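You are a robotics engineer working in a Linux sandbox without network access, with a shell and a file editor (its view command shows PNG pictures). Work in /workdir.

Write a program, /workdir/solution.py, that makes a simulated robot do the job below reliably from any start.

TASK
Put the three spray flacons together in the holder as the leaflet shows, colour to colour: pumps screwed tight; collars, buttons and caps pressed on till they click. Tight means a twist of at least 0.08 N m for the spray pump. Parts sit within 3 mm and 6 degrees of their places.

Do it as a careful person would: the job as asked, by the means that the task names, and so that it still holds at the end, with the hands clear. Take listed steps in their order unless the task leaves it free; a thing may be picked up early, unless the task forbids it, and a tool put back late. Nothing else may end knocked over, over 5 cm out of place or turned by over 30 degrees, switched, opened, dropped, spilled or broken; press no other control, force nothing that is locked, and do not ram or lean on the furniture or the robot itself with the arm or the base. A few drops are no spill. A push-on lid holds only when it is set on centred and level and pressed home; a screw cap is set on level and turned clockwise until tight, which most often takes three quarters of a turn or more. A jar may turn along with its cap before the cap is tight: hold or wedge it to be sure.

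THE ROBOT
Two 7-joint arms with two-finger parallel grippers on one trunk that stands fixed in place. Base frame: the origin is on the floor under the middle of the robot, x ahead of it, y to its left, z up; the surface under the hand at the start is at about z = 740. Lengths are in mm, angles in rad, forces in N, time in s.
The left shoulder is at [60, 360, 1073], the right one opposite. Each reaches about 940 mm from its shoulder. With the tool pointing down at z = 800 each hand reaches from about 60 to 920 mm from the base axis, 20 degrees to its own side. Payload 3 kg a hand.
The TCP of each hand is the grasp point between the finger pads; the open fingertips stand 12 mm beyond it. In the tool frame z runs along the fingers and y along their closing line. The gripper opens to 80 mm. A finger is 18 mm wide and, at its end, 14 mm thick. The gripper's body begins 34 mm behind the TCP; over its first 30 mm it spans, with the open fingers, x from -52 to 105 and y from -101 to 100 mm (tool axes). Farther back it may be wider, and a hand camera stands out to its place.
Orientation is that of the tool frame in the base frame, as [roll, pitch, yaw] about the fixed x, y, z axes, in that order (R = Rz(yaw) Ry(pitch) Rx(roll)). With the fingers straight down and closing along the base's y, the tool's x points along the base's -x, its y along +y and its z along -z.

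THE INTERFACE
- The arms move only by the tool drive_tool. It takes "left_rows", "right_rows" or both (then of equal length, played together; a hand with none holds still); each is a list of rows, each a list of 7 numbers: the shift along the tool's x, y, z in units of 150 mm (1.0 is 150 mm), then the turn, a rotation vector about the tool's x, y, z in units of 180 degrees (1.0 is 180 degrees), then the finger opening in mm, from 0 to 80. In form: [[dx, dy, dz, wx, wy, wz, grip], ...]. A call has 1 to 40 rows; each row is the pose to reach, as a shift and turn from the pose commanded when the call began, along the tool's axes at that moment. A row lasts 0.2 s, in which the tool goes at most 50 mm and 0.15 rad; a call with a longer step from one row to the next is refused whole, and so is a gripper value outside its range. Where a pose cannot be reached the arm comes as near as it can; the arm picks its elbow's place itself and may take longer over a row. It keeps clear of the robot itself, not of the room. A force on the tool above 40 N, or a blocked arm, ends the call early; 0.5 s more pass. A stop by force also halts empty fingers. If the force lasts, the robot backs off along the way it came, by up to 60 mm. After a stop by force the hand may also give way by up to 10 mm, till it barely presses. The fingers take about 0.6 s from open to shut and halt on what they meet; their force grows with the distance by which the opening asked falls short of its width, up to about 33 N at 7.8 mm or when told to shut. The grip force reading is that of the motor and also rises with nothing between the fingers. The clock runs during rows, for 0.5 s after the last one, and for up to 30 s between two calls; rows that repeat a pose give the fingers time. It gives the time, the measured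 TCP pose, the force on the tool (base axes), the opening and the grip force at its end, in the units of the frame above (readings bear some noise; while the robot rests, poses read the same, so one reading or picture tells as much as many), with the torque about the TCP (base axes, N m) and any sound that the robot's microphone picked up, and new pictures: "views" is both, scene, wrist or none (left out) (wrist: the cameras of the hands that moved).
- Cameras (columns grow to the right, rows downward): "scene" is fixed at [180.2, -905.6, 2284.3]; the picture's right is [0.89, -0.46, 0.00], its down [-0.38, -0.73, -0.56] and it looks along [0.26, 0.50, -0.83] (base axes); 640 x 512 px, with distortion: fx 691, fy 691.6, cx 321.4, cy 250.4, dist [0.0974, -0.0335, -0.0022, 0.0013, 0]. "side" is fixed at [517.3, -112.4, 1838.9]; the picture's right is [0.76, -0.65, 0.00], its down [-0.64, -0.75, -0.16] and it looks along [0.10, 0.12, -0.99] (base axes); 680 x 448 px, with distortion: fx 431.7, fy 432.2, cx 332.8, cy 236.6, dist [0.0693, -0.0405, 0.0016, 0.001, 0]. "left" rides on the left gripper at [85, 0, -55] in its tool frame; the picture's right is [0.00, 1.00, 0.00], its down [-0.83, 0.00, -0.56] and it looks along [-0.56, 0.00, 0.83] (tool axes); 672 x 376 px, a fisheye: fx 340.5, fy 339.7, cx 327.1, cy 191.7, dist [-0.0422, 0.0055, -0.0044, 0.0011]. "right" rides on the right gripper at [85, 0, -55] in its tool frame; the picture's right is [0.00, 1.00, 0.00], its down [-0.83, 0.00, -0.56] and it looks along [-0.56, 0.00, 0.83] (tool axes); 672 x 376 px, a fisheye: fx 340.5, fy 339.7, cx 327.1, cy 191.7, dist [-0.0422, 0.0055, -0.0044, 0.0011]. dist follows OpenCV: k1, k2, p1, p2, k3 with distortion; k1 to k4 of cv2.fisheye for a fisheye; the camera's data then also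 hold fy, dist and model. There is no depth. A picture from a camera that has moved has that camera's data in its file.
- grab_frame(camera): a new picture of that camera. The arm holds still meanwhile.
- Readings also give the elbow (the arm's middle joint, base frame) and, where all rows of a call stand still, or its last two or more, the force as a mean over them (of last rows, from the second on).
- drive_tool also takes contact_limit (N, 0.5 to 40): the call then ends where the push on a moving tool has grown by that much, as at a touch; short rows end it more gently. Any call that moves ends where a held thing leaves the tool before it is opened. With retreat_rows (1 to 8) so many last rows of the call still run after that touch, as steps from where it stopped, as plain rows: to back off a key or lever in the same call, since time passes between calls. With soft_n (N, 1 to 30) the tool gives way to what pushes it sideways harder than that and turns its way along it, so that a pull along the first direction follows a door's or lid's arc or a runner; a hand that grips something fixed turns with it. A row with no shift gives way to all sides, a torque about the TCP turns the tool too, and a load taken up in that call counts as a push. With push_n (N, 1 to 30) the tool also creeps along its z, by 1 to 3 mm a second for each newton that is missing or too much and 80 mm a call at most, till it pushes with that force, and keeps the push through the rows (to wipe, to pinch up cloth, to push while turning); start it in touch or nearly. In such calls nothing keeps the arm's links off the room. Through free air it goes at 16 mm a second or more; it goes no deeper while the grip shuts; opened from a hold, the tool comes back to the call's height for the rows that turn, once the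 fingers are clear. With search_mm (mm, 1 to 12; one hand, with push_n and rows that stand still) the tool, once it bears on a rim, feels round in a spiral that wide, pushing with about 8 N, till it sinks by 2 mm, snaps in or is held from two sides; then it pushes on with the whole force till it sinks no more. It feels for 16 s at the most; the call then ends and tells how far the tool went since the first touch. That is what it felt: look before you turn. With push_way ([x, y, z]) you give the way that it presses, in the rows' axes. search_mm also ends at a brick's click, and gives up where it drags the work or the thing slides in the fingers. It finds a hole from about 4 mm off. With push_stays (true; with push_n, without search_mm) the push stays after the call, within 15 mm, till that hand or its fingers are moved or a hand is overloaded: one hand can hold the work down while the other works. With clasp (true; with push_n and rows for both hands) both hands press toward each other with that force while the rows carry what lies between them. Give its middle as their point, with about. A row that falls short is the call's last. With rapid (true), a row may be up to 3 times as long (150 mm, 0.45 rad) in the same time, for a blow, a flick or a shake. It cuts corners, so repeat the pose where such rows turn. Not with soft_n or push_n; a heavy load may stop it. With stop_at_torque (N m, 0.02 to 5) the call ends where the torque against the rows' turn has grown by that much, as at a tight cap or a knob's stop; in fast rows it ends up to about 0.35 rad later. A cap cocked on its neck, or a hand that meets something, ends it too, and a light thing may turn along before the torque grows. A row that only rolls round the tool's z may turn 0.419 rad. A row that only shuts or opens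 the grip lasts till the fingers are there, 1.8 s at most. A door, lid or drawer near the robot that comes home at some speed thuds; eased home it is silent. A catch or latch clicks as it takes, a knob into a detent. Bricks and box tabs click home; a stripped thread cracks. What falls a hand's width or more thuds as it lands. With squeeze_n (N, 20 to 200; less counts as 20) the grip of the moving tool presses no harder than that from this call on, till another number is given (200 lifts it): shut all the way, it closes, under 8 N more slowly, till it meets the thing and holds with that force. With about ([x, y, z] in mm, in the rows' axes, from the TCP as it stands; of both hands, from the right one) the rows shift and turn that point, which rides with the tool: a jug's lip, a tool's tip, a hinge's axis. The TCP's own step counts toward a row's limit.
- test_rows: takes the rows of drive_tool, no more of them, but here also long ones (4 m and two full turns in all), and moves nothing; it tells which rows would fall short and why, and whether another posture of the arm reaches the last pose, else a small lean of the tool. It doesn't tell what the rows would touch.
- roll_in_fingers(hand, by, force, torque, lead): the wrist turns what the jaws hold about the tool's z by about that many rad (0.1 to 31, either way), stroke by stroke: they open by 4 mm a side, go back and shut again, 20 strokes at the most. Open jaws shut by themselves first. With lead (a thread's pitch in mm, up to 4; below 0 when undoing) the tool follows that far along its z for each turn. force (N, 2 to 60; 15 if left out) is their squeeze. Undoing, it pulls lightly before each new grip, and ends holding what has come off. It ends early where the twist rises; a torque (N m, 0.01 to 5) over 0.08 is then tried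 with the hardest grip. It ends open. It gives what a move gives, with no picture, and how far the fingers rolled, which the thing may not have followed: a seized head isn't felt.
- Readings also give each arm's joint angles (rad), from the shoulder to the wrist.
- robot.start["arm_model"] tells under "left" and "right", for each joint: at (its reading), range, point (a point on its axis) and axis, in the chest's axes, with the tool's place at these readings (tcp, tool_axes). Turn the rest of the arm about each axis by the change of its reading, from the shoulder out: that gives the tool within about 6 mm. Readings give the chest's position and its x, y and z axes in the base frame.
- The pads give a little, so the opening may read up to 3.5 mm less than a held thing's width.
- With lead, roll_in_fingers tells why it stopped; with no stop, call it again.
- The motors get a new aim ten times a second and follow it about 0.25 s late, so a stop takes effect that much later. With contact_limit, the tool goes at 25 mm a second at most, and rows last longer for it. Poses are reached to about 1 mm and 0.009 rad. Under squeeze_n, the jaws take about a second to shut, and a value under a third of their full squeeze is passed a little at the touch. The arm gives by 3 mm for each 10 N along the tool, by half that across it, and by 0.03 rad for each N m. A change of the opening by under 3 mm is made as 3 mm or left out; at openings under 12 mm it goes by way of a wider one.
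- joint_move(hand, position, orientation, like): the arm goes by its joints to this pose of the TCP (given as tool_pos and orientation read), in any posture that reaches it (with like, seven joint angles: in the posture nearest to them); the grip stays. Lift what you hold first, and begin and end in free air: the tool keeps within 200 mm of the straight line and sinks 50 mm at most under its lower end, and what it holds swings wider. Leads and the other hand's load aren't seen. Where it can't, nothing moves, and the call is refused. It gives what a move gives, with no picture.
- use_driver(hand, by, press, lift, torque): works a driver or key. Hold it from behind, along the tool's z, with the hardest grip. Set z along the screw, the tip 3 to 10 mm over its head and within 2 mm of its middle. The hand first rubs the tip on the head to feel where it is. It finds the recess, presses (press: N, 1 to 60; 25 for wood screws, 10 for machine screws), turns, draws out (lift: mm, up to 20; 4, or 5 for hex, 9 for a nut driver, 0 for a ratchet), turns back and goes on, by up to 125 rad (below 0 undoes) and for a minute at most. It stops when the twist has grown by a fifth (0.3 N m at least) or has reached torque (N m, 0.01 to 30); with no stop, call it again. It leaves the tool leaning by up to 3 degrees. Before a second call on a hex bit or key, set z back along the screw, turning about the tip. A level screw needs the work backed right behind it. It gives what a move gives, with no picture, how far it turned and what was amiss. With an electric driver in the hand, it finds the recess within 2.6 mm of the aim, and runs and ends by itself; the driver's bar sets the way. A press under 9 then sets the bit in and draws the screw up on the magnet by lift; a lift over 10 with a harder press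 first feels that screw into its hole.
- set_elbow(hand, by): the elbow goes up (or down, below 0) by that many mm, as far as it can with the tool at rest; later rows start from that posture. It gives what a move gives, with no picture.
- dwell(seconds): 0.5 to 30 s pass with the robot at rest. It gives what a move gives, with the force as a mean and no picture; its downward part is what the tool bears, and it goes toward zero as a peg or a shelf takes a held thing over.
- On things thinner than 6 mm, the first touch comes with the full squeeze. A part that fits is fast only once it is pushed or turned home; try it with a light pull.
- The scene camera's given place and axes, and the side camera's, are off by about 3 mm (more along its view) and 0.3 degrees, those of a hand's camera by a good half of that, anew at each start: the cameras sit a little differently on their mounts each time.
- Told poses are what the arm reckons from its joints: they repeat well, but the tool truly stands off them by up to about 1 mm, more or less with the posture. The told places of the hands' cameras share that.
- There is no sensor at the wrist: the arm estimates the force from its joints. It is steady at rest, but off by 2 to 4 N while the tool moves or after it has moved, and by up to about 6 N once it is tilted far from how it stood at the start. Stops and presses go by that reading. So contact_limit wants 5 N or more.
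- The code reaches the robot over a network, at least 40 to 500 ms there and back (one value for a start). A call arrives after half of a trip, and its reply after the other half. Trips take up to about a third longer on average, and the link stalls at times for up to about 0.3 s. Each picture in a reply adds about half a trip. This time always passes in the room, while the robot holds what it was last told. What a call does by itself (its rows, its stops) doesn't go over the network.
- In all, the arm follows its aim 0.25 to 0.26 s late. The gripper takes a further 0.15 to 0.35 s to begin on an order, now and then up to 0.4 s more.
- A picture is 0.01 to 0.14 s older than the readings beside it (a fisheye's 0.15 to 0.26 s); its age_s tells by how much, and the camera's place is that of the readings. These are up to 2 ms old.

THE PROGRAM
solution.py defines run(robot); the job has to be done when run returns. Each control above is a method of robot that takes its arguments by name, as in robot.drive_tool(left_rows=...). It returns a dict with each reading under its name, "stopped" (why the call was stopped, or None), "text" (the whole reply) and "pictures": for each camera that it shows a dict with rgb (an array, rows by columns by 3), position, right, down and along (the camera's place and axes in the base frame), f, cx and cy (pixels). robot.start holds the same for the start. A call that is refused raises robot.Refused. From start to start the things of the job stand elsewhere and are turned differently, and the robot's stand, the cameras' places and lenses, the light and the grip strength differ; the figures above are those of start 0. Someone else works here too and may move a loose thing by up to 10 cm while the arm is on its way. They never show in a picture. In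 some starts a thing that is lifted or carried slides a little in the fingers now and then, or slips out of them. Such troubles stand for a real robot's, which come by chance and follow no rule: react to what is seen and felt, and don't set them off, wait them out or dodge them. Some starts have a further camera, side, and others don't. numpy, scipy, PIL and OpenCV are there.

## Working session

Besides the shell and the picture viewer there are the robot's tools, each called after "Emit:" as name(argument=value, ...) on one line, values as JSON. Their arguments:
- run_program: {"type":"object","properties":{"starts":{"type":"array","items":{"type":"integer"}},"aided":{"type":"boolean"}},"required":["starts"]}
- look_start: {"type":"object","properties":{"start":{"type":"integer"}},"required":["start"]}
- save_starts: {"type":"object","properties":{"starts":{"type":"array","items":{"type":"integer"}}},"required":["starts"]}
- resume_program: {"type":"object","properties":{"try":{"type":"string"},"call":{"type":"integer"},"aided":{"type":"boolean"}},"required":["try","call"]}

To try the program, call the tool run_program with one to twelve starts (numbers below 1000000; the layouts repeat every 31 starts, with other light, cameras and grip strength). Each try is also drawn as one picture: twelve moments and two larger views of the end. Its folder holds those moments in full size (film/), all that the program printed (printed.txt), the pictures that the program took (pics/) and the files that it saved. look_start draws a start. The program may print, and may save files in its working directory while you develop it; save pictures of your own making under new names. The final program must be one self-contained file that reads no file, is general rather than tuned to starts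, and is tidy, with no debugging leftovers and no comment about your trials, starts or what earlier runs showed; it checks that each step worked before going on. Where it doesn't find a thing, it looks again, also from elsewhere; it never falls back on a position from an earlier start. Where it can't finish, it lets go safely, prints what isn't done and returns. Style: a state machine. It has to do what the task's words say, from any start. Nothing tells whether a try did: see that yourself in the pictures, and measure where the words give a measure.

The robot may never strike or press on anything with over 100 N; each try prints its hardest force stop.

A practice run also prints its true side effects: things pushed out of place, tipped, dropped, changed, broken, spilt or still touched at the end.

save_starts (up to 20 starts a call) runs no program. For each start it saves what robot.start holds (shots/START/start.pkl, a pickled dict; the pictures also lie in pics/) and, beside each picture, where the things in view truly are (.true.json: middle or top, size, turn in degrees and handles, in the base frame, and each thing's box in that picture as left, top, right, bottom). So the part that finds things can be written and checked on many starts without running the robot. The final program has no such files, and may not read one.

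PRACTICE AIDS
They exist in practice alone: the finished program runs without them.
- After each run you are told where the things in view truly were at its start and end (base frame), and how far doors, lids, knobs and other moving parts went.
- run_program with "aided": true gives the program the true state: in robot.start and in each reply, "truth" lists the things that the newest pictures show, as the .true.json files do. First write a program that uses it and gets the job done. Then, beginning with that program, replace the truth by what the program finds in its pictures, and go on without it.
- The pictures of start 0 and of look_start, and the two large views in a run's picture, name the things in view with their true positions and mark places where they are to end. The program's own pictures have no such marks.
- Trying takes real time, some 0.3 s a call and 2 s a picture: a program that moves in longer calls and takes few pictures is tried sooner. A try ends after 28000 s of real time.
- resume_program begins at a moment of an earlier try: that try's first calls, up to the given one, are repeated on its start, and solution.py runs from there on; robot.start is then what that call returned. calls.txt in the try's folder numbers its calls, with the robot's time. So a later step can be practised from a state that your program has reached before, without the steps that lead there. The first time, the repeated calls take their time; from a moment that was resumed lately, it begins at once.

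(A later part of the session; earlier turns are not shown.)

```bash
cd /workdir; cat src/30_things.py src/40_vision.py
```

```text
# ---------------------------------------------------------------- things

@dataclass(eq=False)
class Solid:
    """A box or an upright cylinder in a thing's own frame."""
    size: tuple
    middle: tuple = (0, 0, 0)
    round: bool = False
    paint: str = ''                 # what its outline is told by: a colour, 'own' or '' for none
    bevel: float = 0.0
    clear: bool = False

    def __post_init__(self):
        self.half, self.middle = np.array(self.size) / 2, np.array(self.middle, float)
        if self.round:
            radius, height = self.half[0], self.half[2]
            cuts = [(self.bevel, 0), (0, self.bevel)] if self.bevel else [(0, 0)]
            corners = [ring(radius - a, end * (height - b)) for a, b in cuts for end in (-1, 1)]
        else:
            bulges = self.bevel * unit(grid(*[(0, 1)] * 3)[1:]) if self.bevel else [0]
            corners = [grid(*[(-h, h) for h in self.half - self.bevel + bulge]) for bulge in bulges]
        self.corners = np.vstack(corners) + self.middle


def box(x, y, low, high, at=(0, 0), **options):
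    return Solid((x, y, high - low), (*at, (low + high) / 2), **options)


def cylinder(width, low, high, **options):
    return box(width, width, low, high, round=True, **options)


@dataclass(eq=False)
class Thing:
    name: str
    colour: str
    solids: list
    centre: np.ndarray
    axes: np.ndarray
    score: float = 0.0              # how well the last pictures bore its outline out, from 0 to 1
    certainty: float = 0.0          # the evidence that its open end is where its axes say

    def __str__(self):
        return f'{self.colour} {self.name}'

    @property
    def axis(self):
        return self.axes[:, 2]

    def placed(self, points):
        return self.centre + points @ self.axes.T

    def local(self, points):
        return (points - self.centre) @ self.axes

    def corners(self):
        return self.placed(np.vstack([solid.corners for solid in self.solids]))


def solids_of(things):
    return [(thing, solid) for thing in things for solid in thing.solids]


@dataclass
class Kind:
    """A kind of part. Its z is up as it is mounted; its origin is the middle of the first solid, the one gripped."""
    colour: str                     # '' if it has the colour of its pocket
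    solids: list
    seat: float                     # the height of that middle when the part is home
    entry: float                    # how far above that it meets the rim that it has to pass
    perch: float = 0.0              # how far above that it rests until it is pressed or screwed home
    mouth: float = 0.0              # how wide the opening at its lower end is
    push: float = 0.0               # the force with which it is pressed


COLOURS = ('red', 'green', 'blue')
KINDS = {       # in the leaflet's order
    'flacon': Kind('', [box(46, 30, -32, 32, paint='own', bevel=3, clear=True), cylinder(14, 32, 43, paint='own', clear=True)],
                   seat=778, entry=20),
    'pump': Kind('white', [cylinder(19.6, -6.5, 6.5, paint='own', bevel=0.6), cylinder(10, 6.5, 9.5, paint='own'),
                           cylinder(4, 9.5, 16.5, paint='own'), cylinder(7, -19, -6.5),
                           cylinder(3, -61.5, -19, paint='own')],
                 seat=818, entry=9.5, perch=5.5),
    'collar': Kind('gold', [cylinder(23.8, -8, 8, paint='own', bevel=0.5)],
                   seat=818, entry=14, perch=3, mouth=20, push=28),
    'button': Kind('black', [cylinder(12.6, -6.75, 6.75, paint='own', bevel=0.5)],
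                   seat=836, entry=5, perch=2, mouth=3.5, push=13),
    'cap': Kind('', [cylinder(30.2, -19, 19, paint='own', bevel=0.8)],
                seat=829, entry=16, perch=3, mouth=25, push=24),
}
PITCH = 3.0

POCKETS = {colour: (x, 5.0) for colour, x in zip(COLOURS, (-75.0, 0.0, 75.0))}
PATCHES = {colour: box(40, 15, 26, 26, at=(x, -23.5), paint=colour) for colour, (x, _) in POCKETS.items()}
HOLDER = [box(230, 72, 0, 26, paint='white'), *PATCHES.values()]
TRAY = [box(280, 260, 0, 6), *(box(280, 4.5, 0, 9.5, at=(0, y)) for y in (-128, 128)),
        *(box(4.5, 260, 0, 9.5, at=(x, 0)) for x in (-138, 138))]
RACK, RACK_HOLES = [box(190, 32, 0, 66)], (-70.0, 0.0, 70.0)
LEAFLET = [box(290 - 2 * x, 430, 0, (x + 10) / np.tan(25 * DEG), at=(145, 0)) for x in range(0, 136, 10)]

OPEN_PADS = [box(14.6, 10.8, -6.4, 10.4, at=(0, side * 44.85), paint='own') for side in (-1, 1)]
FINGER_FLANKS = grid(np.arange(-5, 6), (-56, -55, -54, 54, 55, 56), [-13])
PALM = box(64, 204, -100, -34)
HAND_BODY = [PALM, box(24, 100, -100, -38, at=(-42, 0)), box(74, 44, -85, -46, at=(67, 0)),
             box(164, 164, -140, -105), box(110, 110, -250, -140)]


def fingers(opening):
    """Their solids in the tool's frame."""
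    return [box(width, thickness, low, high, at=(0, side * (opening / 2 + out + thickness / 2)))
            for width, thickness, out, low, high in ((18, 15, -0.5, -7, 12), (20, 18, 7, -16, -5), (22, 16, 12, -34, -14))
            for side in (-1, 1)]


def colour_of(name, pocket):
    return KINDS[name].colour or pocket


def part(name, colour, centre, axes):
    return Thing(name, colour, KINDS[name].solids, np.array(centre, float), axes)


def standing(name, colour, solids, x, y, yaw):
    """Something that has its origin on the table."""
    return Thing(name, colour, solids, np.array([x, y, TABLE]), turn(yaw * UP))


def attitudes(name):
    """The ways in which a part may stand (first) and lie, each as its axes at several yaws."""
    side = turn([0, (99 if name == 'pump' else 90) * DEG, 0])
    yaws = turn(np.arange(0, 360, 40)[:, None] * DEG * UP)
    if name == 'flacon':
        return [yaws, yaws @ side, yaws @ side @ turn(90 * DEG * UP)]
    return [yaws[:1], yaws @ side]


def resting(name, colour, x, y, axes, support):
    """A part that rests with its gripped solid on something of that height."""
    return part(name, colour, [x, y, support - (KINDS[name].solids[0].corners @ axes[2]).min()], axes)


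def end_for_end(thing):
    return replace(thing, axes=thing.axes * [1, -1, -1])


def squared(thing):
    """The part without the slight lean that a fit leaves; a round one with its y level."""
    if abs(thing.axis[2]) > np.cos(9 * DEG):
        axes = turn(bearing(thing.axes[:, 0]) * UP)
        return replace(thing, axes=axes * [1, np.sign(thing.axis[2]), np.sign(thing.axis[2])])
    if thing.solids[0].round:
        level = unit(np.cross(UP, thing.axis))
        return replace(thing, axes=np.c_[np.cross(level, thing.axis), level, thing.axis])
    return thing
# ---------------------------------------------------------------- pictures

GLARE = 0.3                         # px


class View:
    """A hand camera's picture, with the camera's place and what of the hand is in the way."""

    def __init__(self, picture, origin, axes, gains=1.0, screens=()):
        self.origin, self.axes, self.screens = origin, axes, screens
        self.focal = np.array([picture['f'], picture['fy']])
        self.middle = np.array([picture['cx'], picture['cy']])
        self.lens = np.r_[picture['dist'][:4][::-1], 1.0]
        self.rgb = (picture['rgb'] * gains).astype(np.float32)
        self.size = np.array(self.rgb.shape[1::-1])
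        self.fields = {}

    def pixels(self, points):
        local = (points - self.origin) @ self.axes
        aside = np.linalg.norm(local[..., :2], axis=-1, keepdims=True) + 1e-9
        angle = np.minimum(np.arctan2(aside, local[..., 2:]), 1.4)
        return self.middle + self.focal * local[..., :2] / aside * angle * np.polyval(self.lens, angle ** 2)

    def frames(self, pixels, margin=3):
        inside = np.all((pixels > margin) & (pixels < self.size - 1 - margin), axis=-1)
        return inside & (np.linalg.norm(pixels - self.middle, axis=-1) < 335 - margin)

    def field(self, colour, faint=False):
        """An image that is higher on things of that colour than round them, by 1 where it is plain."""
        if (colour, faint) not in self.fields:
            smooth = cv2.GaussianBlur(self.rgb, (0, 0), 0.8)
            total = smooth.sum(-1) + 12
            r, g, b = np.moveaxis(smooth, -1, 0) / total
            tint = np.maximum(np.maximum(r, g), b) - np.minimum(np.minimum(r, g), b)
            if colour == 'black':
                image = -np.log(total) / 0.4
            elif colour == 'white':
                image = np.log(total) / 0.3 - tint / 0.2
            elif colour == 'pale':
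                image = np.clip((0.07 - tint) / 0.03, 0, 1)
            elif colour == 'grey':
                image = np.clip((0.032 - g + (r + b) / 2) / 0.03, 0, 1)
            else:
                excess = {'red': r - np.maximum(g, b) - np.maximum(g - b, 0), 'green': g - np.maximum(r, b),
                          'blue': b - np.maximum(r, g), 'gold': np.minimum(r, g) - b - 0.04}[colour]
                image = np.clip(excess / 0.03, -1, 2.5) if faint else np.clip((excess - 0.045) / 0.06, 0, 1)
            self.fields[colour, faint] = image
        return self.fields[colour, faint]

    def shows(self, points, things=(), margin=3):
        return self.frames(self.pixels(points), margin) & ~Screens([*things, *self.screens]).cut(self.origin, points)

    def brightness(self, points):
        return np.log(np.median(sample(self.rgb, self.pixels(points)[None]).sum(-1)) + 10)

    def outline(self, thing, solid, spacing=4.0):
        """Points round the silhouette of one of a thing's solids, and their outward normals in the picture."""
        corners = thing.placed(solid.corners)
        nearest = solid.middle + np.clip(thing.local(self.origin) - solid.middle, -solid.half, solid.half)
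        rays, toward = unit(corners - self.origin), unit(thing.placed(nearest) - self.origin)
        across = unit(np.cross(self.axes[:, 1], toward))
        flat = rays @ np.c_[across, np.cross(toward, across)] / np.maximum(rays @ toward, 1e-3)[:, None]
        hull = cv2.convexHull(np.float32(1000 * flat), returnPoints=False)[:, 0]
        hull = np.r_[hull, hull[0]]
        run = np.r_[0, np.cumsum(np.linalg.norm(np.diff(rays[hull], axis=0), axis=1))] * self.focal[0] + 1e-9
        count = int(np.clip(run[-1] / spacing, 20, 140))
        marks = (np.arange(count) + 0.5) * run[-1] / count + np.array([[0.0], [-0.7], [0.7]])
        points = np.stack([np.interp(marks % run[-1], run, column) for column in corners[hull].T], -1)
        before, after = self.pixels(points[1:])
        return points[0], unit(after - before)[:, ::-1] * [1, -1]

    def unhidden(self, things):
        """An image that is 1 where neither the hand nor these things cover the picture."""
        mask = np.zeros(self.rgb.shape[:2], np.uint8)
        for thing, solid in solids_of([*self.screens, *things]):
            cv2.fillPoly(mask, [np.int32(np.round(self.pixels(self.outline(thing, solid)[0])))], 1)
        return np.float32(1 - cv2.dilate(mask, np.ones((5, 5), np.uint8)))

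    def edges(self, pixels, normals, colour, reach, clear):
        """How far out along each normal the colour ends, and how plainly. On a clear thing it may be faint."""
        steps = np.arange(-reach - 2, reach + 2.01, 0.5)
        spots = pixels[:, None] + steps[:, None] * normals[:, None]
        beside = normals[:, None, ::-1] * [1, -1]
        rgb = sum(sample(self.rgb, spots + side * beside) for side in (-1, 0, 1))
        slope = np.linalg.norm(rgb[:, 6:-2] - rgb[:, 2:-6], axis=-1)
        level = sample(self.field(colour), spots)
        contrast = level[:, :-8] - level[:, 8:]
        if colour == 'white':       # in shade it may be darker than what is behind it
            contrast = np.maximum(contrast, -0.8 * contrast * sample(self.field('pale'), spots[:, :-8]))
        if clear:
            level = sample(self.field(colour, faint=True), spots)
            contrast = np.maximum(contrast, level[:, :-8] - level[:, 8:])
        contrast = np.clip(contrast, 0, 1)
        steps, each = steps[4:-4], np.arange(len(pixels))
        merit = np.sqrt(slope) * contrast * np.exp(-0.5 * (steps / reach) ** 2)
        best = np.clip(merit.argmax(1), 1, len(steps) - 2)
        for _ in range(2):
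            best = np.clip(best + slope[each[:, None], best[:, None] + [-1, 0, 1]].argmax(1) - 1, 1, len(steps) - 2)
        low, peak, high = (slope[each, best + k] for k in (-1, 0, 1))
        nudge = np.clip((high - low) / np.maximum(2 * peak - low - high, 1e-3) / 2, -1, 1)
        return steps[best] + nudge / 2, contrast[each, best]


def sample(image, pixels):
    pixels = np.float32(pixels)
    return cv2.remap(image, pixels[..., 0], pixels[..., 1], cv2.INTER_LINEAR, borderMode=cv2.BORDER_REPLICATE)


class Screens:
    """The solids of some things, set out for asking which lines of sight they cut."""

    def __init__(self, things):
        pairs = solids_of(things)
        self.middles = np.reshape([thing.placed(solid.middle) for thing, solid in pairs], (-1, 3))
        self.axes = np.reshape([thing.axes for thing, _ in pairs], (-1, 3, 3))
        self.halves = np.reshape([solid.half for _, solid in pairs], (-1, 1, 3))
        self.round = np.array([solid.round for _, solid in pairs], bool)[:, None]

    def cut(self, origin, points, beyond=-1.5):
        """Whether a solid lies on the line from the origin to each point, or that far beyond it."""
        start = (origin - self.middles)[:, None] @ self.axes
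        way = unit(points - origin) @ self.axes + 1e-9
        ends = np.sort(np.stack([(side * self.halves - start) / way for side in (-1, 1)]), axis=0)
        enter, leave = ends[0].max(-1), ends[1].min(-1)
        slope = dot(way[..., :2], way[..., :2])
        nearest = -dot(start[..., :2], way[..., :2]) / slope
        slack = nearest ** 2 - (dot(start[..., :2], start[..., :2]) - self.halves[..., 0] ** 2) / slope
        chord = np.sign(slack) * np.sqrt(np.abs(slack))
        enter = np.where(self.round, np.maximum(enter, nearest - chord), enter)
        leave = np.where(self.round, np.minimum(leave, nearest + chord), leave)
        return np.any((enter < leave) & (leave > 0) & (enter < np.linalg.norm(points - origin, axis=1) + beyond), axis=0)


def outline_gaps(thing, view, screens, reach):
    """Along the thing's visible outline: the points, px per mm across it, the gaps to the edges seen, their weights."""
    found, itself = [np.zeros((0, 8))], Screens([thing])
    for solid in thing.solids:
        if not solid.paint:
            continue
        points, normals = view.outline(thing, solid)
        pixels = view.pixels(points)
        beyond = [[-np.inf if other is solid else np.inf if other.paint == solid.paint else -1.5] for other in thing.solids]
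        seen = view.frames(pixels) & ~screens.cut(view.origin, points) & ~itself.cut(view.origin, points, beyond)
        if seen.any():
            points, normals, pixels = points[seen], normals[seen], pixels[seen]
            colour = thing.colour if solid.paint == 'own' else solid.paint
            gaps, weights = view.edges(pixels, normals, colour, reach, solid.clear)
            rates = dot(view.pixels(points[:, None] + np.eye(3) / 10) - pixels[:, None], normals[:, None]) * 10
            found.append(np.c_[points, rates, gaps, weights])
    return np.vstack(found)


def fitted(thing, views, play, others=(), reaches=(8, 4, 2, 2), frame=np.eye(3)):
    """The thing, shifted and turned until its outline lies on the edges in the views.

    play tells how far off it may be: three shifts and three turns, in the axes of frame.
    A seventh unknown takes up the glare that makes a whole outline look wider or narrower.
    """
    screens = [Screens([*others, *view.screens]) for view in views]
    play, total = np.r_[play, GLARE], np.zeros(7)
    for reach in reaches:
        found = np.vstack([outline_gaps(thing, view, screen, reach) for view, screen in zip(views, screens)])
        if len(found) < 8:
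            return replace(thing, score=0.0)
        points, rates, gaps, weights = found[:, :3], found[:, 3:6], found[:, 6] - total[6] * GLARE, found[:, 7]
        effect = np.c_[rates @ frame, np.cross(points - thing.centre, rates) @ frame, np.ones(len(gaps))] * play
        step = np.zeros(7)
        for tolerance in reach * np.array([0.8, 0.5, 0.35, 0.3]):
            trust = weights / (1 + ((gaps - effect @ step) / tolerance) ** 2) ** 2 / tolerance ** 2 / 4
            step = np.linalg.solve(effect.T * trust @ effect + np.eye(7), effect.T * trust @ gaps - total)
        total += step
        thing = replace(thing, centre=thing.centre + frame @ (step * play)[:3],
                        axes=turn(frame @ (step * play)[3:6]) @ thing.axes)
    return replace(thing, score=np.mean(weights * np.exp(-((gaps - effect @ step) / 1.5) ** 2)))


def measured_in_hand(held, views):
    """A part held upright, in the tool's frame, as the hand's camera shows it. It may have slid down or swung."""
    seen = fitted(held, views, [0.8, 0.3, 0.8, 0.005, 0.04, 0.005], reaches=(6, 3, 2, 2))
    if seen.score < 0.6 or np.linalg.norm(seen.centre - held.centre) > 1.8:
        plumb = turn([0, np.arctan2(held.axis[0], held.axis[2]), 0])
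        guesses = [replace(held, centre=swing @ held.centre - slide * plumb[:, 2], axes=swing @ held.axes)
                   for slide in (0, 5, 10) for swing in turn(grid([0], (-0.5, -0.25, 0, 0.25, 0.5), [0]))]
        slid = max((fitted(guess, views[:1], [1.5, 0.3, 4, 0.005, 0.15, 0.005], (), (12, 6, 3, 2), plumb) for guess in guesses),
                   key=lambda thing: thing.score - 0.3 * np.linalg.norm(thing.axis - held.axis))
        slid = fitted(slid, views, [0.8, 0.3, 0.8, 0.005, 0.04, 0.005], reaches=(3, 2, 2))
        seen = slid if slid.score > seen.score + 0.05 or np.linalg.norm(slid.centre - held.centre) > 2.5 else seen
    if seen.score < 0.25:
        raise Trouble(f'the {held} does not lie in the fingers as it should')
    return seen


def mouth_evidence(thing, views, others):
    """Above 0 if the views show the part's dark open end where its axes say, below 0 if at the other end."""
    mouth, (radius, _, half) = KINDS[thing.name].mouth / 2, thing.solids[0].half
    evidence = 0.0
    for view, end in product(views, (-1, 1)):
        sight = thing.local(view.origin) - end * half * UP
        facing, rim = end * unit(sight)[2], thing.placed(ring((radius + mouth) / 2, end * half))
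        if facing > 0.3 and view.shows(rim, others).all():
            inside = view.brightness(thing.placed(np.vstack([ring(share * mouth, end * half) for share in (0.6, 0.8)])))
            depth = view.brightness(rim) - inside - 0.2
            if abs(thing.axis[2]) < 0.7:
                side = ring(radius, 0.0)
                depth = (depth + view.brightness(thing.placed(side[side @ sight > 0])) - inside - 1.2) / 2
            evidence -= end * np.clip(depth, -0.5, 0.5) * (facing - 0.25) * (150 / np.linalg.norm(sight)) ** 2
    return evidence


@dataclass
class Shot:
    """A picture as it came, and the hand's readings at the time."""
    picture: dict
    place: np.ndarray
    axes: np.ndarray
    width: float
    load: tuple = ()

    def camera_axes(self):
        """In the tool's frame."""
        return self.axes.T @ np.array([self.picture[key] for key in ('right', 'down', 'along')]).T


class Eye:
    """A hand camera. Its true seat and its colour cast are found from the open fingers in its pictures."""

    def __init__(self, shots):
        self.offset = np.mean([shot.picture['position'] - shot.place - shot.axes @ CAMERA for shot in shots], axis=0)
        told = Rotation.from_matrix([shot.camera_axes() for shot in shots]).mean().as_matrix()
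        views = [View(shot.picture, CAMERA, told) for shot in shots]
        pads = Thing('pads', 'black', OPEN_PADS, np.zeros(3), np.eye(3))
        pads = fitted(pads, views, [3, 3, 3, 0.003, 0.003, 0.003], reaches=(16, 10, 6, 3, 2))
        if pads.score < 0.3:
            raise Trouble('a hand camera does not show its fingers')
        self.origin, self.twist, self.axes = pads.local(CAMERA), pads.axes.T, pads.axes.T @ told
        flanks = pads.placed(FINGER_FLANKS)
        grey = np.median([sample(view.rgb, view.pixels(flanks)[None]) for view in views], axis=(0, 1, 2))
        self.gains = grey.mean() / grey

    def view(self, shot):
        """The shot in the base frame."""
        hand = Thing('hand', '', [*fingers(shot.width), PALM], shot.place, shot.axes)
        origin = shot.picture['position'] - self.offset + shot.axes @ (self.origin - CAMERA)
        return View(shot.picture, origin, shot.axes @ self.twist @ shot.camera_axes(), self.gains, [hand, *shot.load])

    def close_view(self, shot):
        """The shot in the tool's frame, for what the hand holds."""
        hand = Thing('hand', '', [*fingers(shot.width), PALM], np.zeros(3), np.eye(3))
        return View(shot.picture, self.origin, self.axes, self.gains, [hand])
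```

```bash
cd /workdir; cat src/50_survey.py src/55_world.py
```

```text
# ---------------------------------------------------------------- finding things

CELL = 2.5
MAP_X, MAP_Y = np.arange(380, 1120, CELL), np.arange(-760, 760, CELL)


class Overhead:
    """Maps of the table from above, each the mean over several views of one colour at one height."""

    def __init__(self, views):
        self.views, self.pixels = views, {}

    def map(self, colour, height, hidden=(), blank=None):
        if height not in self.pixels:
            points = grid(MAP_X, MAP_Y, [height]).reshape(len(MAP_X), len(MAP_Y), 3)
            self.pixels[height] = [(np.float32(pixels), view.frames(pixels))
                                   for view in self.views for pixels in [view.pixels(points)]]
        total, count = 0, 0
        for view, (pixels, framed) in zip(self.views, self.pixels[height]):
            seen = framed * sample(view.unhidden(hidden), pixels)
            total, count = total + seen * sample(view.field(colour), pixels), count + seen
        mean = total / (count + 1e-6)
        return np.float32(np.where(count > 1.5, mean, np.median(mean[count > 1.5]) if blank is None else blank))


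def footprints(things, shape, corner, cell, margin=0.0):
    """A map of how high the things reach over the table, each widened by the margin."""
    heights = np.zeros(shape, np.float32)
    blocks = [thing.placed(solid.corners) for thing, solid in solids_of(things)]
    for block in sorted(blocks, key=lambda block: block[:, 2].max()):
        hull = cv2.convexHull(np.int32((block[:, :2] - corner)[:, ::-1] / cell * 16))
        top = float(block[:, 2].max() - TABLE)
        cv2.fillConvexPoly(heights, hull, top, shift=4)
        if margin:
            cv2.polylines(heights, [hull], True, top, int(round(2 * margin / cell)), shift=4)
    return heights


def covered(things, margin=0.0):
    return footprints(things, (len(MAP_X), len(MAP_Y)), (MAP_X[0], MAP_Y[0]), CELL, margin) > 0


def peaks(image, count, apart):
    """The highest points of a map, some way apart, as (x, y, value)."""
    image, found = image.copy(), []
    for _ in range(count):
        i, j = np.unravel_index(image.argmax(), image.shape)
        found.append((MAP_X[i], MAP_Y[j], image[i, j]))
        cv2.circle(image, (int(j), int(i)), int(apart / CELL), float(image.min()), -1)
    return found


def best_matches(layers, yaws, count=1):
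    """The best places for a pattern, as (x, y, yaw, value).

    A layer is a map and some solids: the map should be high under them and low round them.
    """
    totals = np.zeros((len(yaws), len(MAP_X), len(MAP_Y)), np.float32)
    for total, yaw in zip(totals, yaws):
        for image, solids in layers:
            pattern = standing('', '', solids, 0, 0, yaw)
            half = int(np.abs(pattern.corners()[:, :2]).max() / CELL) + 8
            inside, near = (footprints([pattern], (2 * half + 1,) * 2, -half * CELL, CELL, margin) > 0 for margin in (0, 15))
            near &= ~inside
            total += cv2.filter2D(image, -1, inside / inside.sum() - near / near.sum()) / len(layers)
    return [(x, y, yaws[totals[:, MAP_X == x, MAP_Y == y].argmax()], value) for x, y, value in peaks(totals.max(0), count, 200)]


def nearest(views, point, count=4):
    """The views that show a point best."""
    ranges = [np.linalg.norm(view.origin - point) + 1e3 * ~view.shows(point[None], margin=12)[0] for view in views]
    return [views[k] for k in np.argsort(ranges)[:count]]


def find_furniture(overhead):
    """What stays put (the leaflet, the trays and, last, the rack), and a map of where parts may lie."""
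    grey = overhead.map('grey', TABLE + 6, blank=0.5)
    green = cv2.morphologyEx(np.uint8(grey < 0.3), cv2.MORPH_OPEN, np.ones((5, 5), np.uint8))
    patches = cv2.findContours(green, cv2.RETR_EXTERNAL, cv2.CHAIN_APPROX_SIMPLE)[0]
    if not patches:
        raise Trouble('the table is not to be seen')
    largest = max(map(cv2.contourArea, patches))
    rim = cv2.convexHull(np.vstack([patch for patch in patches if cv2.contourArea(patch) >= largest / 3]))
    table = cv2.fillConvexPoly(np.zeros_like(green), rim, 1) > 0

    front = cv2.filter2D(grey * table, -1, np.r_[-np.ones(8), 0, np.ones(8)][:, None] / 8)
    (x, y, yaw, value), = best_matches([(np.maximum(front, 0), [box(10, 424, 0, 1)])], np.arange(-40, 41, 2) * DEG)
    if value < 0.3:
        raise Trouble('the leaflet is not to be seen')
    leaflet = standing('leaflet', '', LEAFLET, x, y, yaw)
    table = (cv2.erode(np.uint8(table), np.ones((3, 3), np.uint8)) > 0) & ~covered([leaflet])

    trays = []
    for x, y, yaw, value in best_matches([(grey * table, TRAY)], np.arange(-90, 90, 5) * DEG, 2):
        if value > 0.4:
            tray = standing('tray', 'grey', [box(280, 260, 0, 9, paint='own')], x, y, yaw)
            trays.append(replace(fitted(tray, overhead.views, [5, 5, 0, 0, 0, 0.05]), solids=TRAY))
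    heads = blobs(overhead.map('white', TABLE + 75), 20) * covered(trays)
    holes = [box(10, 10, 0, 1, at=(x, 0)) for x in RACK_HOLES]
    (x, y, yaw, value), = best_matches([(heads, holes)], np.arange(0, 180, 2) * DEG)
    if value < 0.15:
        raise Trouble('the rack of pumps is not to be seen')
    return [leaflet, *trays, standing('rack', '', RACK, x, y, yaw)], table


def blobs(image, size):
    return cv2.GaussianBlur(image, (0, 0), size / 4 / CELL) - cv2.GaussianBlur(image, (0, 0), size / CELL)
# ---------------------------------------------------------------- what is known of the table

MAP_HEIGHTS = {'flacon': (66, 30), 'pump': (14, 76), 'collar': (13,), 'button': (10,), 'cap': (20,)}
SURELY, PLAINLY, BARELY = 0.72, 0.5, 0.36       # scores from which a thing counts as seen
UPRIGHT = 0.12                      # the evidence that it takes to believe that a part stands on its head


class World:
    """The furniture, the holder with what is mounted in it, and the loose parts."""

    def __init__(self):
        self.furniture, self.table, self.holder = [], None, None
        self.mounted = {pocket: [] for pocket in COLOURS}
        self.loose = []

    def pocket(self, pocket):
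        """The point on the table under its middle."""
        return self.holder.placed(np.r_[POCKETS[pocket], 0])

    def stack(self, pocket):
        """What is mounted in one pocket, as one thing with its origin on the table."""
        solids = [replace(solid, middle=solid.middle + (KINDS[name].seat - TABLE) * UP,
                          paint=solid.paint and colour_of(name, pocket))
                  for name in self.mounted[pocket] for solid in KINDS[name].solids if solid.middle[2] >= 0]
        return Thing('stack', pocket, solids, self.pocket(pocket), self.holder.axes)

    def next_part(self, pocket, base=None):
        """The part that a pocket takes next, in its place there."""
        name, base = list(KINDS)[len(self.mounted[pocket])], base or self.stack(pocket)
        return part(name, colour_of(name, pocket), base.centre + (KINDS[name].seat - TABLE) * UP, base.axes)

    def due(self, without):
        """The pockets that take a part at the earliest step of the leaflet that is not done."""
        counts = {pocket: len(self.mounted[pocket]) for pocket in COLOURS if pocket not in without}
        return [pocket for pocket, count in counts.items() if count == min(counts.values()) < len(KINDS)]

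    def fixed(self):
        return [*self.furniture, self.holder, *map(self.stack, COLOURS)] if self.holder else self.furniture

    def things(self, without=None):
        return [*self.fixed(), *(thing for thing in self.loose if thing is not without)]

    def support(self, x, y):
        """The height of whatever a loose part would rest on there."""
        return TABLE + float(footprints([*self.furniture, self.holder], (1, 1), (x, y), 1.0)[0, 0])

    def settled(self, thing):
        """A loose part, put at the very height at which it has to rest if it was seen close to that."""
        rested = resting(thing.name, thing.colour, *thing.centre[:2], thing.axes, self.support(*thing.centre[:2]))
        return replace(thing, centre=rested.centre) if abs(rested.centre[2] - thing.centre[2]) < 5 else thing

    def missing(self):
        """The parts, as (name, colour), that are neither mounted nor known to lie anywhere."""
        due = [(name, colour_of(name, pocket)) for name in KINDS for pocket in COLOURS if name not in self.mounted[pocket]]
        for thing in self.loose:
            due.remove((thing.name, thing.colour))
        return due

    def swap(self, old, new=None):
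        self.loose = [thing for thing in self.loose if thing is not old] + [new] * bool(new)

    def fit_holder(self, holder, views, play=5.0):
        """The holder, placed by its own outline and by the flacons in it."""
        flacons = [replace(solid, middle=solid.middle + np.r_[POCKETS[pocket], 0])
                   for pocket in COLOURS if self.mounted[pocket] for solid in self.stack(pocket).solids[:1]]
        whole = fitted(replace(holder, solids=HOLDER + flacons), views, [play, play, 1, 0, 0, play / 100], self.loose)
        return replace(whole, solids=HOLDER)

    def find_holder(self, overhead):
        layers = [(overhead.map(pocket, TABLE + 68), [box(46, 30, 0, 1, at=POCKETS[pocket])]) if self.mounted[pocket]
                  else (overhead.map(pocket, TABLE + 26), [PATCHES[pocket]]) for pocket in COLOURS]
        matches = best_matches([(image * self.table, solids) for image, solids in layers], np.arange(0, 360, 5) * DEG, 2)
        guesses = [standing('holder', '', HOLDER, x, y, yaw) for x, y, yaw, _ in matches] + [self.holder] * bool(self.holder)
        guesses = [self.fit_holder(guess, nearest(overhead.views, guess.centre)) for guess in guesses]
        best = max(guesses, key=lambda guess: guess.score)
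        if best.score < BARELY:
            raise Trouble('the holder is not to be seen')
        self.holder = best

    def fit_part(self, guess, views, known=None, play=4.0, reaches=(6, 3, 2)):
        """The part fitted to the views, and turned end for end if they say so."""
        others = self.things(known)
        thing = fitted(guess, views, [play, play, play, 0.06, 0.06, 0.25], others, reaches)
        if not KINDS[thing.name].mouth:
            other = thing if thing.axis[2] > 0.7 else fitted(end_for_end(thing), views, [1, 1, 1, 0.15, 0.15, 0.06], others)
            return max(thing, other, key=lambda thing: thing.score)
        before = known.certainty * np.round(known.axis @ thing.axis) if known else 0.0
        evidence = (before or UPRIGHT * np.round(thing.axis[2])) + mouth_evidence(thing, views, others)
        return replace(end_for_end(thing) if evidence < 0 else thing, certainty=abs(evidence))

    def find_part(self, name, colour, x, y, views, known=None):
        """The part, in whichever attitude best explains what the views show near a place."""
        support = self.support(x, y)
        views, others = nearest(views, np.array([x, y, support + 10])), self.things(known)
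        guesses = []
        for turns in attitudes(name):
            rough = [fitted(resting(name, colour, x, y, axes, support), views[:3], [5, 5, 2, 0, 0, 0.25], others, (7, 3))
                     for axes in turns]
            guesses.append(max(rough, key=lambda guess: guess.score))
        return max((self.fit_part(guess, views, known, 2.0) for guess in guesses), key=lambda thing: thing.score)

    def find_again(self, known, views, *guesses):
        """A known part, measured anew where it was and where it may have gone; None if it is not there."""
        best = max((self.fit_part(guess, views, known, reaches=(10, 6, 3, 2, 2)) for guess in (known, *guesses)),
                   key=lambda thing: thing.score)
        if best.score < 0.6 or known.name == 'button':
            other = self.find_part(known.name, known.colour, *known.centre[:2], views, known)
            best = max(best, other, key=lambda thing: thing.score)
        return squared(best) if best.score > BARELY else None

    def likely_places(self, name, colour):
        """Such a part in the rack or on a stack, where the maps would not show it."""
        places = [self.next_part(pocket) for pocket in COLOURS if len(self.mounted[pocket]) < len(KINDS)]
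        places = [replace(place, centre=place.centre + KINDS[name].perch * UP) for place in places
                  if (place.name, place.colour) == (name, colour)]
        rack = self.furniture[-1]
        holes = [rack.placed(np.array([x, 0, RACK[0].size[2]])) for x in RACK_HOLES if name == 'pump']
        return places + [resting(name, colour, x, y, np.eye(3), z) for x, y, z in holes]

    def candidates(self, name, colour, overhead):
        for place in self.likely_places(name, colour):
            yield self.fit_part(place, nearest(overhead.views, place.centre), play=3.0)
        alike = [thing for thing in self.things() if thing.colour == colour or thing.name == 'holder']
        size = min(KINDS[name].solids[0].size[:2])
        for height in MAP_HEIGHTS[name]:
            for x, y, _ in peaks(blobs(overhead.map(colour, TABLE + height, alike), size) * self.table, 5, max(size, 15)):
                yield self.find_part(name, colour, x, y, overhead.views)

    def find_missing(self, overhead):
        for sought in dict.fromkeys(self.missing()):
            def take(thing):
                apart = all(np.linalg.norm(thing.centre - other.centre) > 10 for other in self.loose)
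                if apart and sought in self.missing():
                    self.loose.append(squared(thing))

            doubtful = []
            for thing in self.candidates(*sought, overhead):
                if thing.score > (PLAINLY if thing.name == 'pump' else SURELY):
                    take(thing)
                elif thing.score > BARELY:
                    doubtful.append(thing)
                if sought not in self.missing():
                    break
            for thing in sorted(doubtful, key=lambda thing: -thing.score):
                take(thing)

    def update(self, views):
        """Bring everything up to date from views of the whole table."""
        overhead = Overhead(views)
        if not self.furniture:
            self.furniture, self.table = find_furniture(overhead)
        self.find_holder(overhead)
        again = [self.fit_part(thing, nearest(views, thing.centre), thing, 2.0) for thing in self.loose]
        self.loose = [squared(thing) for thing in again if thing.score > PLAINLY]
        self.find_missing(overhead)
```

```bash
cd /workdir; cat src/60_planning.py
```

```text
# ---------------------------------------------------------------- planning

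JAW_PLAY = 9.0                      # how much wider than a part the jaws open round it
MAX_TILT = 64 * DEG
REGRIP = 4.0                        # what a further carry costs
DROP = 2.5                          # how far over the table the fingers may have to let a part go
LOW_TILTS = -42 * DEG, 26 * DEG     # the tilts between which the hand clears the table with a small part on it
CLOSE, NEAR, WIDE = 1.5, 6.0, 16.0  # the margins by which things are widened in the relief


def skin(solids, spacing):
    """Points on those faces of the hand's boxes that can look down."""
    points = []
    for solid in solids:
        xs, ys, zs = (np.linspace(-half, half, int(np.ceil(2 * half / spacing)) + 1) for half in solid.half)
        points.append(np.vstack([grid(xs, ys, zs[-1:]), grid(xs[[0, -1]], ys, zs[:-1])]) + solid.middle)
    return np.vstack(points)


BODY_POINTS = np.vstack([skin([replace(solid, size=(*solid.size[:2], 36), middle=solid.middle + (solid.half[2] - 18) * UP)
                               for solid in HAND_BODY[:3]], 12), skin(HAND_BODY[3:], 42)])
WRIST_POINTS = np.vstack([ring(70, -30, 10), ring(40, -65, 6), -75 * UP])
FINGERTIPS = grid((-9, 9), [0], [12])


def finger_points(opening):
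    solids = fingers(opening)
    return np.vstack([skin(solids[:2], 5), skin(solids[2:], 11)])


class Relief:
    """How high the things stand over the table, for asking how near a hand comes to them from above."""
    CORNER, SHAPE = np.array([200, -1000]), np.array([1100, 2000])

    def __init__(self, things):
        self.maps = {margin: TABLE + footprints(things, self.SHAPE, self.CORNER, 1.0, margin) for margin in (CLOSE, NEAR, WIDE)}
        self.top = max(thing.corners()[:, 2].max() for thing in things if thing.solids and thing.name != 'leaflet')

    def heights(self, margin, x, y):
        rows, columns = (np.clip(np.int32(value + 0.5 - corner), 0, size - 1)
                         for value, corner, size in zip((x, y), self.CORNER, self.SHAPE))
        return self.maps[margin][rows, columns]

    def gaps(self, poses, points, *margins):
        """For each margin and pose, the least height of these points of the hand over what is under them."""
        gaps, points = [np.zeros((len(margins), 0))], np.float32(points.T)
        for start in range(0, len(poses), 300):
            some = poses[start:start + 300]
            x, y, z = np.moveaxis(np.float32(tool_axes(some)) @ points + np.float32(some[:, :3, None]), 1, 0)
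            gaps.append([(z - self.heights(margin, x, y)).min(1) for margin in margins])
        return np.hstack(gaps)

    def wrist_gaps(self, arm, poses):
        x, y, z = (arm.posture(poses)[0][:, None] + WRIST_POINTS).T
        return (z - self.heights(WIDE, x, y)).min(0)

    def crowding(self, arm, poses, opening, slack=0.0):
        """0 where the hand has plenty of room at work, more where it has little, infinite where it has none."""
        costs = np.full(len(poses), np.inf)
        close, near = self.gaps(poses, finger_points(opening), CLOSE, NEAR)
        fits = close > 0.6 - slack
        body, wide = self.gaps(poses[fits], BODY_POINTS, NEAR, WIDE)
        cost = 0.6 * np.clip(1 - near[fits] / 2, 0, 1) + 0.5 * np.clip(1 - wide / 12, 0, 2)
        costs[fits] = np.where((body > 3 - slack) & (self.wrist_gaps(arm, poses[fits]) > 5), cost, np.inf)
        return costs

    def headroom(self, arm, poses, load):
        """How far the hand and its load are over everything round them."""
        points = np.vstack([finger_points(arm.width), BODY_POINTS, load])
        return np.minimum(self.gaps(poses, points, WIDE)[0], self.wrist_gaps(arm, poses))

    def raised(self, arm, pose, load, room=6.0):
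        """The pose, lifted as far as is needed to have that headroom."""
        return shifted(pose, max(room - self.headroom(arm, pose[None], load)[0], 0) * UP)

    def route(self, arm, goal, load):
        """Poses that lead up, across and down to the goal. A long way goes over the height of every part."""
        start, goal = arm.pose, arm.unwound(goal)
        far = np.linalg.norm(goal[:2] - start[:2]) > 100
        lowest = np.vstack([FINGERTIPS, grid((-54, 104), [0], [-38]), load])
        across = between(start, goal)
        share = np.linspace(0, 1, len(across))
        inward = -np.sin(np.pi * share)[:, None] ** 2 * heading(bearing(across[:, :3] - arm.shoulder))
        for rise, bow, haste in product(range(0, 240, 8), (0, 70), (1, 3, 9)):
            level = shifted(across, bow * inward)
            level[:, 2], level[:, 4] = max(start[2], goal[2]) + rise, start[4] * (1 - share) ** haste + goal[4] * share ** haste
            level = arm.drawn_in(densely(level))
            if not np.isfinite(arm.strain(level[1:], leeway=0.16)).all():
                continue
            if far and (level[:, 2:3] + tool_axes(level)[:, 2] @ lowest.T).min() < self.top + 10:
                continue
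            if self.headroom(arm, level, load).min() > 5:
                return np.vstack([level, goal])
        raise Trouble(f'the {arm.name} hand finds no free way')


@dataclass
class Grips:
    """Ways to hold a part: the tool's axes and place in the part's frame, the part's width, and how poor the hold is."""
    axes: np.ndarray
    places: np.ndarray
    widths: np.ndarray
    costs: np.ndarray

    def __getitem__(self, which):
        return Grips(self.axes[which], self.places[which], self.widths[which], self.costs[which])


def grip_costs(kind, axes, places):
    """A hold is good if much of the part's side lies on the pads, and infinite if next to none does."""
    half = kind.solids[0].half[2]
    side = (np.linspace(-half, half, 41)[:, None] * UP - places[:, None]) @ axes
    overlap = 2 * half * np.mean((np.abs(side[..., 0]) < 8.5) & (side[..., 2] > -6.5) & (side[..., 2] < 11.5), axis=1)
    rear = ((np.vstack([solid.corners for solid in kind.solids]) - places[:, None]) @ axes)[..., 2].min(1)
    costs = (np.maximum(min(1.5 * half, 15) - overlap, 0) / 3) ** 2 + (np.linalg.norm(places[:, :2], axis=1) / 6) ** 2
    return np.where((overlap > 4) & (rear > -27), costs, np.inf)


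@cache
def grips_for(name):
    """Grips across the part at every tilt; and, for one that lies in a tight spot, along it or askew."""
    kind = KINDS[name]
    solid, (radius, _, half) = kind.solids[0], kind.solids[0].half
    if solid.round:
        skews = {'pump': (), 'cap': (-72, -18, 18, 72, 90)}.get(name, (-60, -30, 30, 60, 90))
        tilts = np.add.outer((-90, 90), (-39, -21, 0, 21, 39)).ravel()
        twists = [(turn([skew * DEG, 0, 0]), 1.0 if skew == 90 else 4.0, tilts) for skew in skews]
    else:
        twists = [(turn(90 * DEG * UP), 1.0, range(-180, 180, 6))]
    sets = []
    for twist, extra, tilts in [(np.eye(3), 0.0, range(-180, 180, 6)), *twists]:
        for axes in tool_axes(np.array(tilts)[:, None] * DEG * np.eye(5)[4]):
            clear = max(np.max(FINGERTIPS @ axes[0] * np.sign(axes[0, 2])) + 0.7 - radius, 0) * -np.sign(axes[0, 2])
            places = grid(np.r_[-9:10:3, clear] if solid.round else [0], [0], np.arange(-half, half + 4, half / 5))
            costs = grip_costs(kind, axes, places)
            count = np.sum(costs < 6)
            sets.append((np.tile(twist @ axes, (count, 1, 1)), places[costs < 6] @ twist.T,
                         np.full(count, np.ptp(solid.corners @ twist[:, 1])), costs[costs < 6] + extra))
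    return Grips(*map(np.concatenate, zip(*sets)))


def stances(arm, relief, thing, grips, slack=0.0, lean=0.0):
    """For each grip and each like turn of the part about its axis: the hand's pose, and how awkward that is.

    With slack the hand may go nearer to its limits. With lean the part may be that far off its attitude, and fall into it.
    """
    count = 24 if thing.solids[0].round else 2
    frames = thing.axes @ turn(np.arange(count)[:, None] * 2 * np.pi / count * UP)
    level, down = (grips.axes[:, :, k] @ frames[:, 2].T for k in (1, 2))
    grip, spin = np.nonzero((np.abs(level) < 0.12) & (down < -np.cos(MAX_TILT + slack / 10)))
    axes, arms = frames[spin] @ grips.axes[grip], grips.places[grip, None] @ grips.axes[grip]
    found = tool_pose(np.zeros((len(axes), 3)), axes)
    excess = np.clip(found[:, 4:] - np.clip(found[:, 4:], *LOW_TILTS), -lean, lean)
    found[:, 4:] -= excess
    found[:, :3] = thing.centre + dot(tool_axes(found), arms) + np.abs(excess) * thing.solids[0].half.max() * UP
    poses, costs = np.zeros((*level.shape, 5)), np.full(level.shape, np.inf)
    poses[grip, spin] = found
    costs[grip, spin] = arm.strain(found, slack / 10) + (found[:, 4] / (50 * DEG)) ** 2 + np.abs(excess[:, 0]) / (8 * DEG)
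    for width in np.unique(grips.widths):
        some = np.isfinite(costs) & (grips.widths == width)[:, None]
        costs[some] += relief.crowding(arm, poses[some], width + JAW_PLAY, 1.5 * slack)
    return poses, costs


def best_stances(arms, relief, thing, grips, bias=None, **options):
    """For each arm and grip, the least awkward pose and its cost."""
    poses, costs = map(np.array, zip(*(stances(arm, relief, thing, grips, **options) for arm in arms)))
    costs = costs + bias(poses) if bias else costs
    best = costs.argmin(-1)[..., None]
    return np.take_along_axis(poses, best[..., None], 2)[:, :, 0], np.take_along_axis(costs, best, 2)[..., 0]


def openness(world, thing):
    """Maps of how good each spot is for a part to be taken from, and of how far flat ground reaches round it."""
    heights = footprints(world.things(thing), world.table.shape, (MAP_X[0], MAP_Y[0]), CELL)
    flat = world.table & (heights < 7) & (cv2.morphologyEx(heights, cv2.MORPH_GRADIENT, np.ones((3, 3))) == 0)
    room, from_tall = (cv2.distanceTransform(np.uint8(mask), cv2.DIST_L2, 5) * CELL for mask in (flat, heights < 22))
    reach = np.hypot(MAP_X[:, None] - 60, np.abs(MAP_Y) + 360)
    return np.minimum(room, 50) + np.minimum(from_tall, 130) - np.maximum(reach - 700, 0) / 5, room


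def benches(world, thing):
    """The part as it could be put down on free spots that both arms reach, to be taken up in a better way."""
    merit, room = openness(world, thing)
    needed = 62 if thing.name == 'pump' else 36 if thing.name == 'flacon' else 27
    spots = [(x, y) for x, y, value in peaks(np.float32(np.where(room > needed, merit, -1e3)), 3, 110) if value > -1e3]
    ways = attitudes(thing.name)[thing.name == 'pump':1 if thing.axis[2] > 0.9 else None]
    ways += [ways[0] * [1, -1, -1]] * int(thing.axis[2] < -0.9)
    return [resting(thing.name, thing.colour, x, y, axes, world.support(x, y))
            for x, y in spots for turns in ways for axes in turns]


def shortlist(spots, grips, costs):
    """The grips worth trying at a bench: of each tilt, the best for each two places between which the part may go."""
    tips = grips.places[:, None] + FINGERTIPS @ grips.axes.transpose(0, 2, 1)
    for up, drop in product({tuple(spot.axes[2].round(3)) for spot in spots}, (0, DROP)):
        ups = up * np.array([[1, 1, 1], [-1, -1, 1]])
        floor = (spots[0].solids[0].corners @ ups[0]).min() - drop
        fits = ((tips @ ups.T).min(1) > floor + 0.65) & (grips.axes[..., 2] @ ups.T < -np.cos(MAX_TILT))
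        costs = [*costs, np.where(fits.any(1), 0, np.inf)]
    chosen = []
    for total in (grips.costs + a + b for a, b in combinations(costs, 2)):
        order = np.argsort(total)[:np.isfinite(total).sum()]
        chosen.extend(order[np.unique(grips.axes[order], axis=0, return_index=True)[1]])
    return np.unique(np.int32(chosen))


@dataclass
class Move:
    """One carry: which arm takes the part how, and where it puts it."""
    arm: Arm
    thing: Thing
    pick: np.ndarray
    width: float
    goal: Thing
    place: np.ndarray
    seat: Thing                     # where the part is to end; None if it is only in the way
    cost: float


def plan_move(arms, world, thing, seat, like=None):
    """The first carry on the easiest way of a part to its seat, close to a former plan if one is given; or None."""
    def bias(poses):
        change = (wrap(poses[..., 3] - like.pick[3]) / (60 * DEG)) ** 2 + ((poses[..., 4] - like.pick[4]) / (30 * DEG)) ** 2
        return np.where([[[arm is like.arm]] for arm in arms], np.minimum(change, 1.5), 1.5)

    relief, grips, settled = Relief(world.things(thing)), grips_for(thing.name), world.settled(thing)
    picks, pick_costs = best_stances(arms, relief, settled, grips, like and bias)
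    if not np.isfinite(pick_costs.min()):
        return None
    goals = [seat] if seat else []
    ends = [best_stances(arms, relief, goal, grips) for goal in goals]
    totals = np.array([costs for _, costs in ends]).reshape(-1, *pick_costs.shape) + grips.costs
    if (pick_costs + totals).min(initial=np.inf) > REGRIP + 1.5:
        spots = [spot for spot in benches(world, thing) if seat or np.linalg.norm(spot.centre - thing.centre) > 100]
        few = shortlist(spots, grips, [*pick_costs, *totals.reshape(-1, len(grips.costs))])
        grips, picks, pick_costs = grips[few], picks[:, few], pick_costs[:, few]
        lean = 18 * DEG if KINDS[thing.name].mouth else 0.0
        ends = [(poses[:, few], costs[:, few]) for poses, costs in ends]
        ends += [best_stances(arms, relief, replace(spot, centre=spot.centre + DROP * UP), grips, lean=lean) for spot in spots]
        totals = arrivals = np.reshape([costs for _, costs in ends], (-1, *pick_costs.shape)) + grips.costs
        if seat and spots:
            departures = np.array([best_stances(arms, relief, spot, grips)[1] for spot in spots])
            onward = np.full(len(spots), np.inf)
            for _ in range(4):
                totals = arrivals + np.r_[0, onward][:, None, None]
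                onward = (departures + totals.min(0)).min((1, 2)) + REGRIP
        goals += spots
    totals = totals + pick_costs
    if not np.isfinite(totals.min(initial=np.inf)):
        return None
    end, arm, grip = np.unravel_index(totals.argmin(), totals.shape)
    sag = np.clip(thing.centre - settled.centre, -1.5, 1.5)     # an arm stands a little off its told height
    return Move(arms[arm], replace(thing, centre=settled.centre + sag), shifted(picks[arm, grip], sag),
                grips.widths[grip], goals[end], ends[end][0][arm, grip], seat, totals.min())


def blockers(arms, world, thing):
    """The loose parts that are in the way of the grip by which a part would otherwise be taken."""
    grips = grips_for(thing.name)
    poses, costs = best_stances(arms, Relief(world.fixed()), world.settled(thing), grips)
    arm, grip = np.unravel_index((costs + grips.costs).argmin(), costs.shape)
    return [other for other in world.loose if other is not thing and np.isfinite(costs.min()) and not np.isfinite(
        Relief([other]).crowding(arms[arm], poses[arm, grip][None], grips.widths[grip] + JAW_PLAY)[0])]


def plan_nudge(arms, world, thing):
    """An arm and the two ends of a stroke with which its shut fingers shove a part into the open; or None."""
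    thing, merit = world.settled(thing), openness(world, thing)[0]
    others, itself, body = Relief(world.things(thing)), Relief([thing]), thing.corners()
    marks, floor, strokes = np.arange(-75, 110, 5.0), body[:, 2].min(), []
    for way in np.arange(0, 360, 15) * DEG:
        line = marks[:, None] * heading(way)
        shifts = np.maximum(marks + 9 + thing.solids[0].half[1], 0)[:, None] * heading(way)
        x, y, _ = (body + shifts[:, None]).T
        passes = np.all(others.heights(CLOSE, x, y) < floor + 5, axis=0) | (marks < -5)
        rows, columns = np.int32(((thing.centre + shifts)[:, :2] - (MAP_X[0], MAP_Y[0])) / CELL).T
        gains = merit[rows, columns] - merit[rows[0], columns[0]] - marks / 5
        for arm, quarter, tilt in product(arms, range(4), np.arange(-40, 21, 20) * DEG):
            pose = np.r_[thing.centre[:2], min(thing.centre[2] - 3, floor + 7), way + quarter * 90 * DEG, tilt]
            tips = FINGERTIPS @ tool_axes(pose).T
            poses = shifted(pose, line - tips[tips[:, 2].argmin()] if tilt else line + 12 * UP)
            first = (itself.gaps(poses, finger_points(0), CLOSE)[0] < 0).argmax() - 2
            costs = (arm.strain(poses) + others.crowding(arm, poses, 0) + np.where(passes, 0, np.inf))[first:]
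            values = gains[first:] - 10 * np.maximum.accumulate(costs) + marks[first] - abs(tilt) / (2 * DEG)
            if first >= 0 and gains[first + values.argmax()] > 15 and np.isfinite(values.max()):
                strokes.append((values.max(), arm, poses[first], poses[first + values.argmax()]))
    return max(strokes, key=lambda stroke: stroke[0])[1:] if strokes else None


def plan_stroke(arms, relief, pump):
    """The arm and the poses of the longest easy clockwise stroke on a seated pump."""
    grips = grips_for('pump')
    grips = grips[(grips.places[:, 0] == 0) & (grips.costs < 3)]
    strokes = []
    for arm in arms:
        poses, costs = stances(arm, relief, pump, grips)
        costs = costs + 0.5 * (np.abs(poses[..., 4]) > DEG)     # an upright hand may turn faster
        for steps in (12, 9, 6, 4, 3):
            worst = np.max([np.roll(costs, step, axis=1) for step in range(steps + 1)], axis=0) + grips.costs[:, None]
            grip, spin = np.unravel_index(worst.argmin(), worst.shape)
            strokes.append((worst.min() + 12 / steps, arm, poses[grip, spin], steps * 15 * DEG))
    cost, arm, start, angle = min(strokes, key=lambda stroke: stroke[0])
    if not np.isfinite(cost):
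        raise Trouble('no hand can turn the pump')
    return arm, start, angle


def plan_push(arms, world, thing, at_hand):
    """An arm and a pose in which its fingertips rest on top of a part."""
    others = [other for other in world.things() if np.linalg.norm(other.centre[:2] - thing.centre[:2]) > 20]
    tilts = np.arange(-30, 31, 6) * DEG
    top = thing.solids[0].half[2] + 12 * np.cos(tilts) + 9 * np.abs(np.sin(tilts))
    aside = 12 * np.sin(tilts) - 9 * np.sign(tilts) * np.cos(tilts) * (np.abs(tilts) > 0.01)
    grips = Grips(tool_axes(tilts[:, None] * np.eye(5)[4]), np.c_[-aside, 0 * top, top],
                  np.full(len(tilts), thing.solids[0].size[1] / 2), (tilts / (20 * DEG)) ** 2)
    poses, costs = best_stances(arms, Relief(others), thing, grips)
    costs = costs + grips.costs + [[2.0 * (arm is not at_hand)] for arm in arms]
    arm, grip = np.unravel_index(costs.argmin(), costs.shape)
    if not np.isfinite(costs.min()):
        raise Trouble(f'no hand can reach the top of the {thing}')
    return arms[arm], poses[arm, grip]


def plan_inspection(arms, world, thing, end):
    """An arm and a pose from which its camera looks into that end of a lying part, or else into the other."""
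    others = world.things(thing)
    relief, options = Relief(world.things()), []
    ends, aside, rise, distance = np.array(list(product((end, -end), np.arange(-50, 51, 25) * DEG,
                                                        np.arange(30, 61, 10) * DEG, (140, 180, 230)))).T
    poses = np.zeros((len(ends), 5))
    poses[:, 3], poses[:, 4] = bearing(-ends[:, None] * thing.axis) + aside, 56 * DEG - rise
    cameras = thing.centre + distance[:, None] * (np.sin(rise)[:, None] * UP - np.cos(rise)[:, None] * heading(poses[:, 3]))
    poses[:, :3] = cameras - tool_axes(poses) @ CAMERA
    merit = (np.cos(aside) * np.cos(rise) - 0.25) * (150 / distance) * np.where(ends == end, 1, 0.6)
    merit[Screens(others).cut(thing.centre + 2 * UP, cameras)] = 0
    for arm in arms:
        free = relief.headroom(arm, poses, np.zeros((0, 3))) > 8
        values = np.where(free, merit - 0.08 * arm.strain(poses) - 0.05 * (arm.side * thing.centre[1] < 0), -np.inf)
        options.append((values.max(), arm, poses[values.argmax()]))
    value, arm, pose = max(options, key=lambda option: option[0])
    if not np.isfinite(value):
        raise Trouble(f'no camera can look into the {thing}')
    return arm, pose
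```

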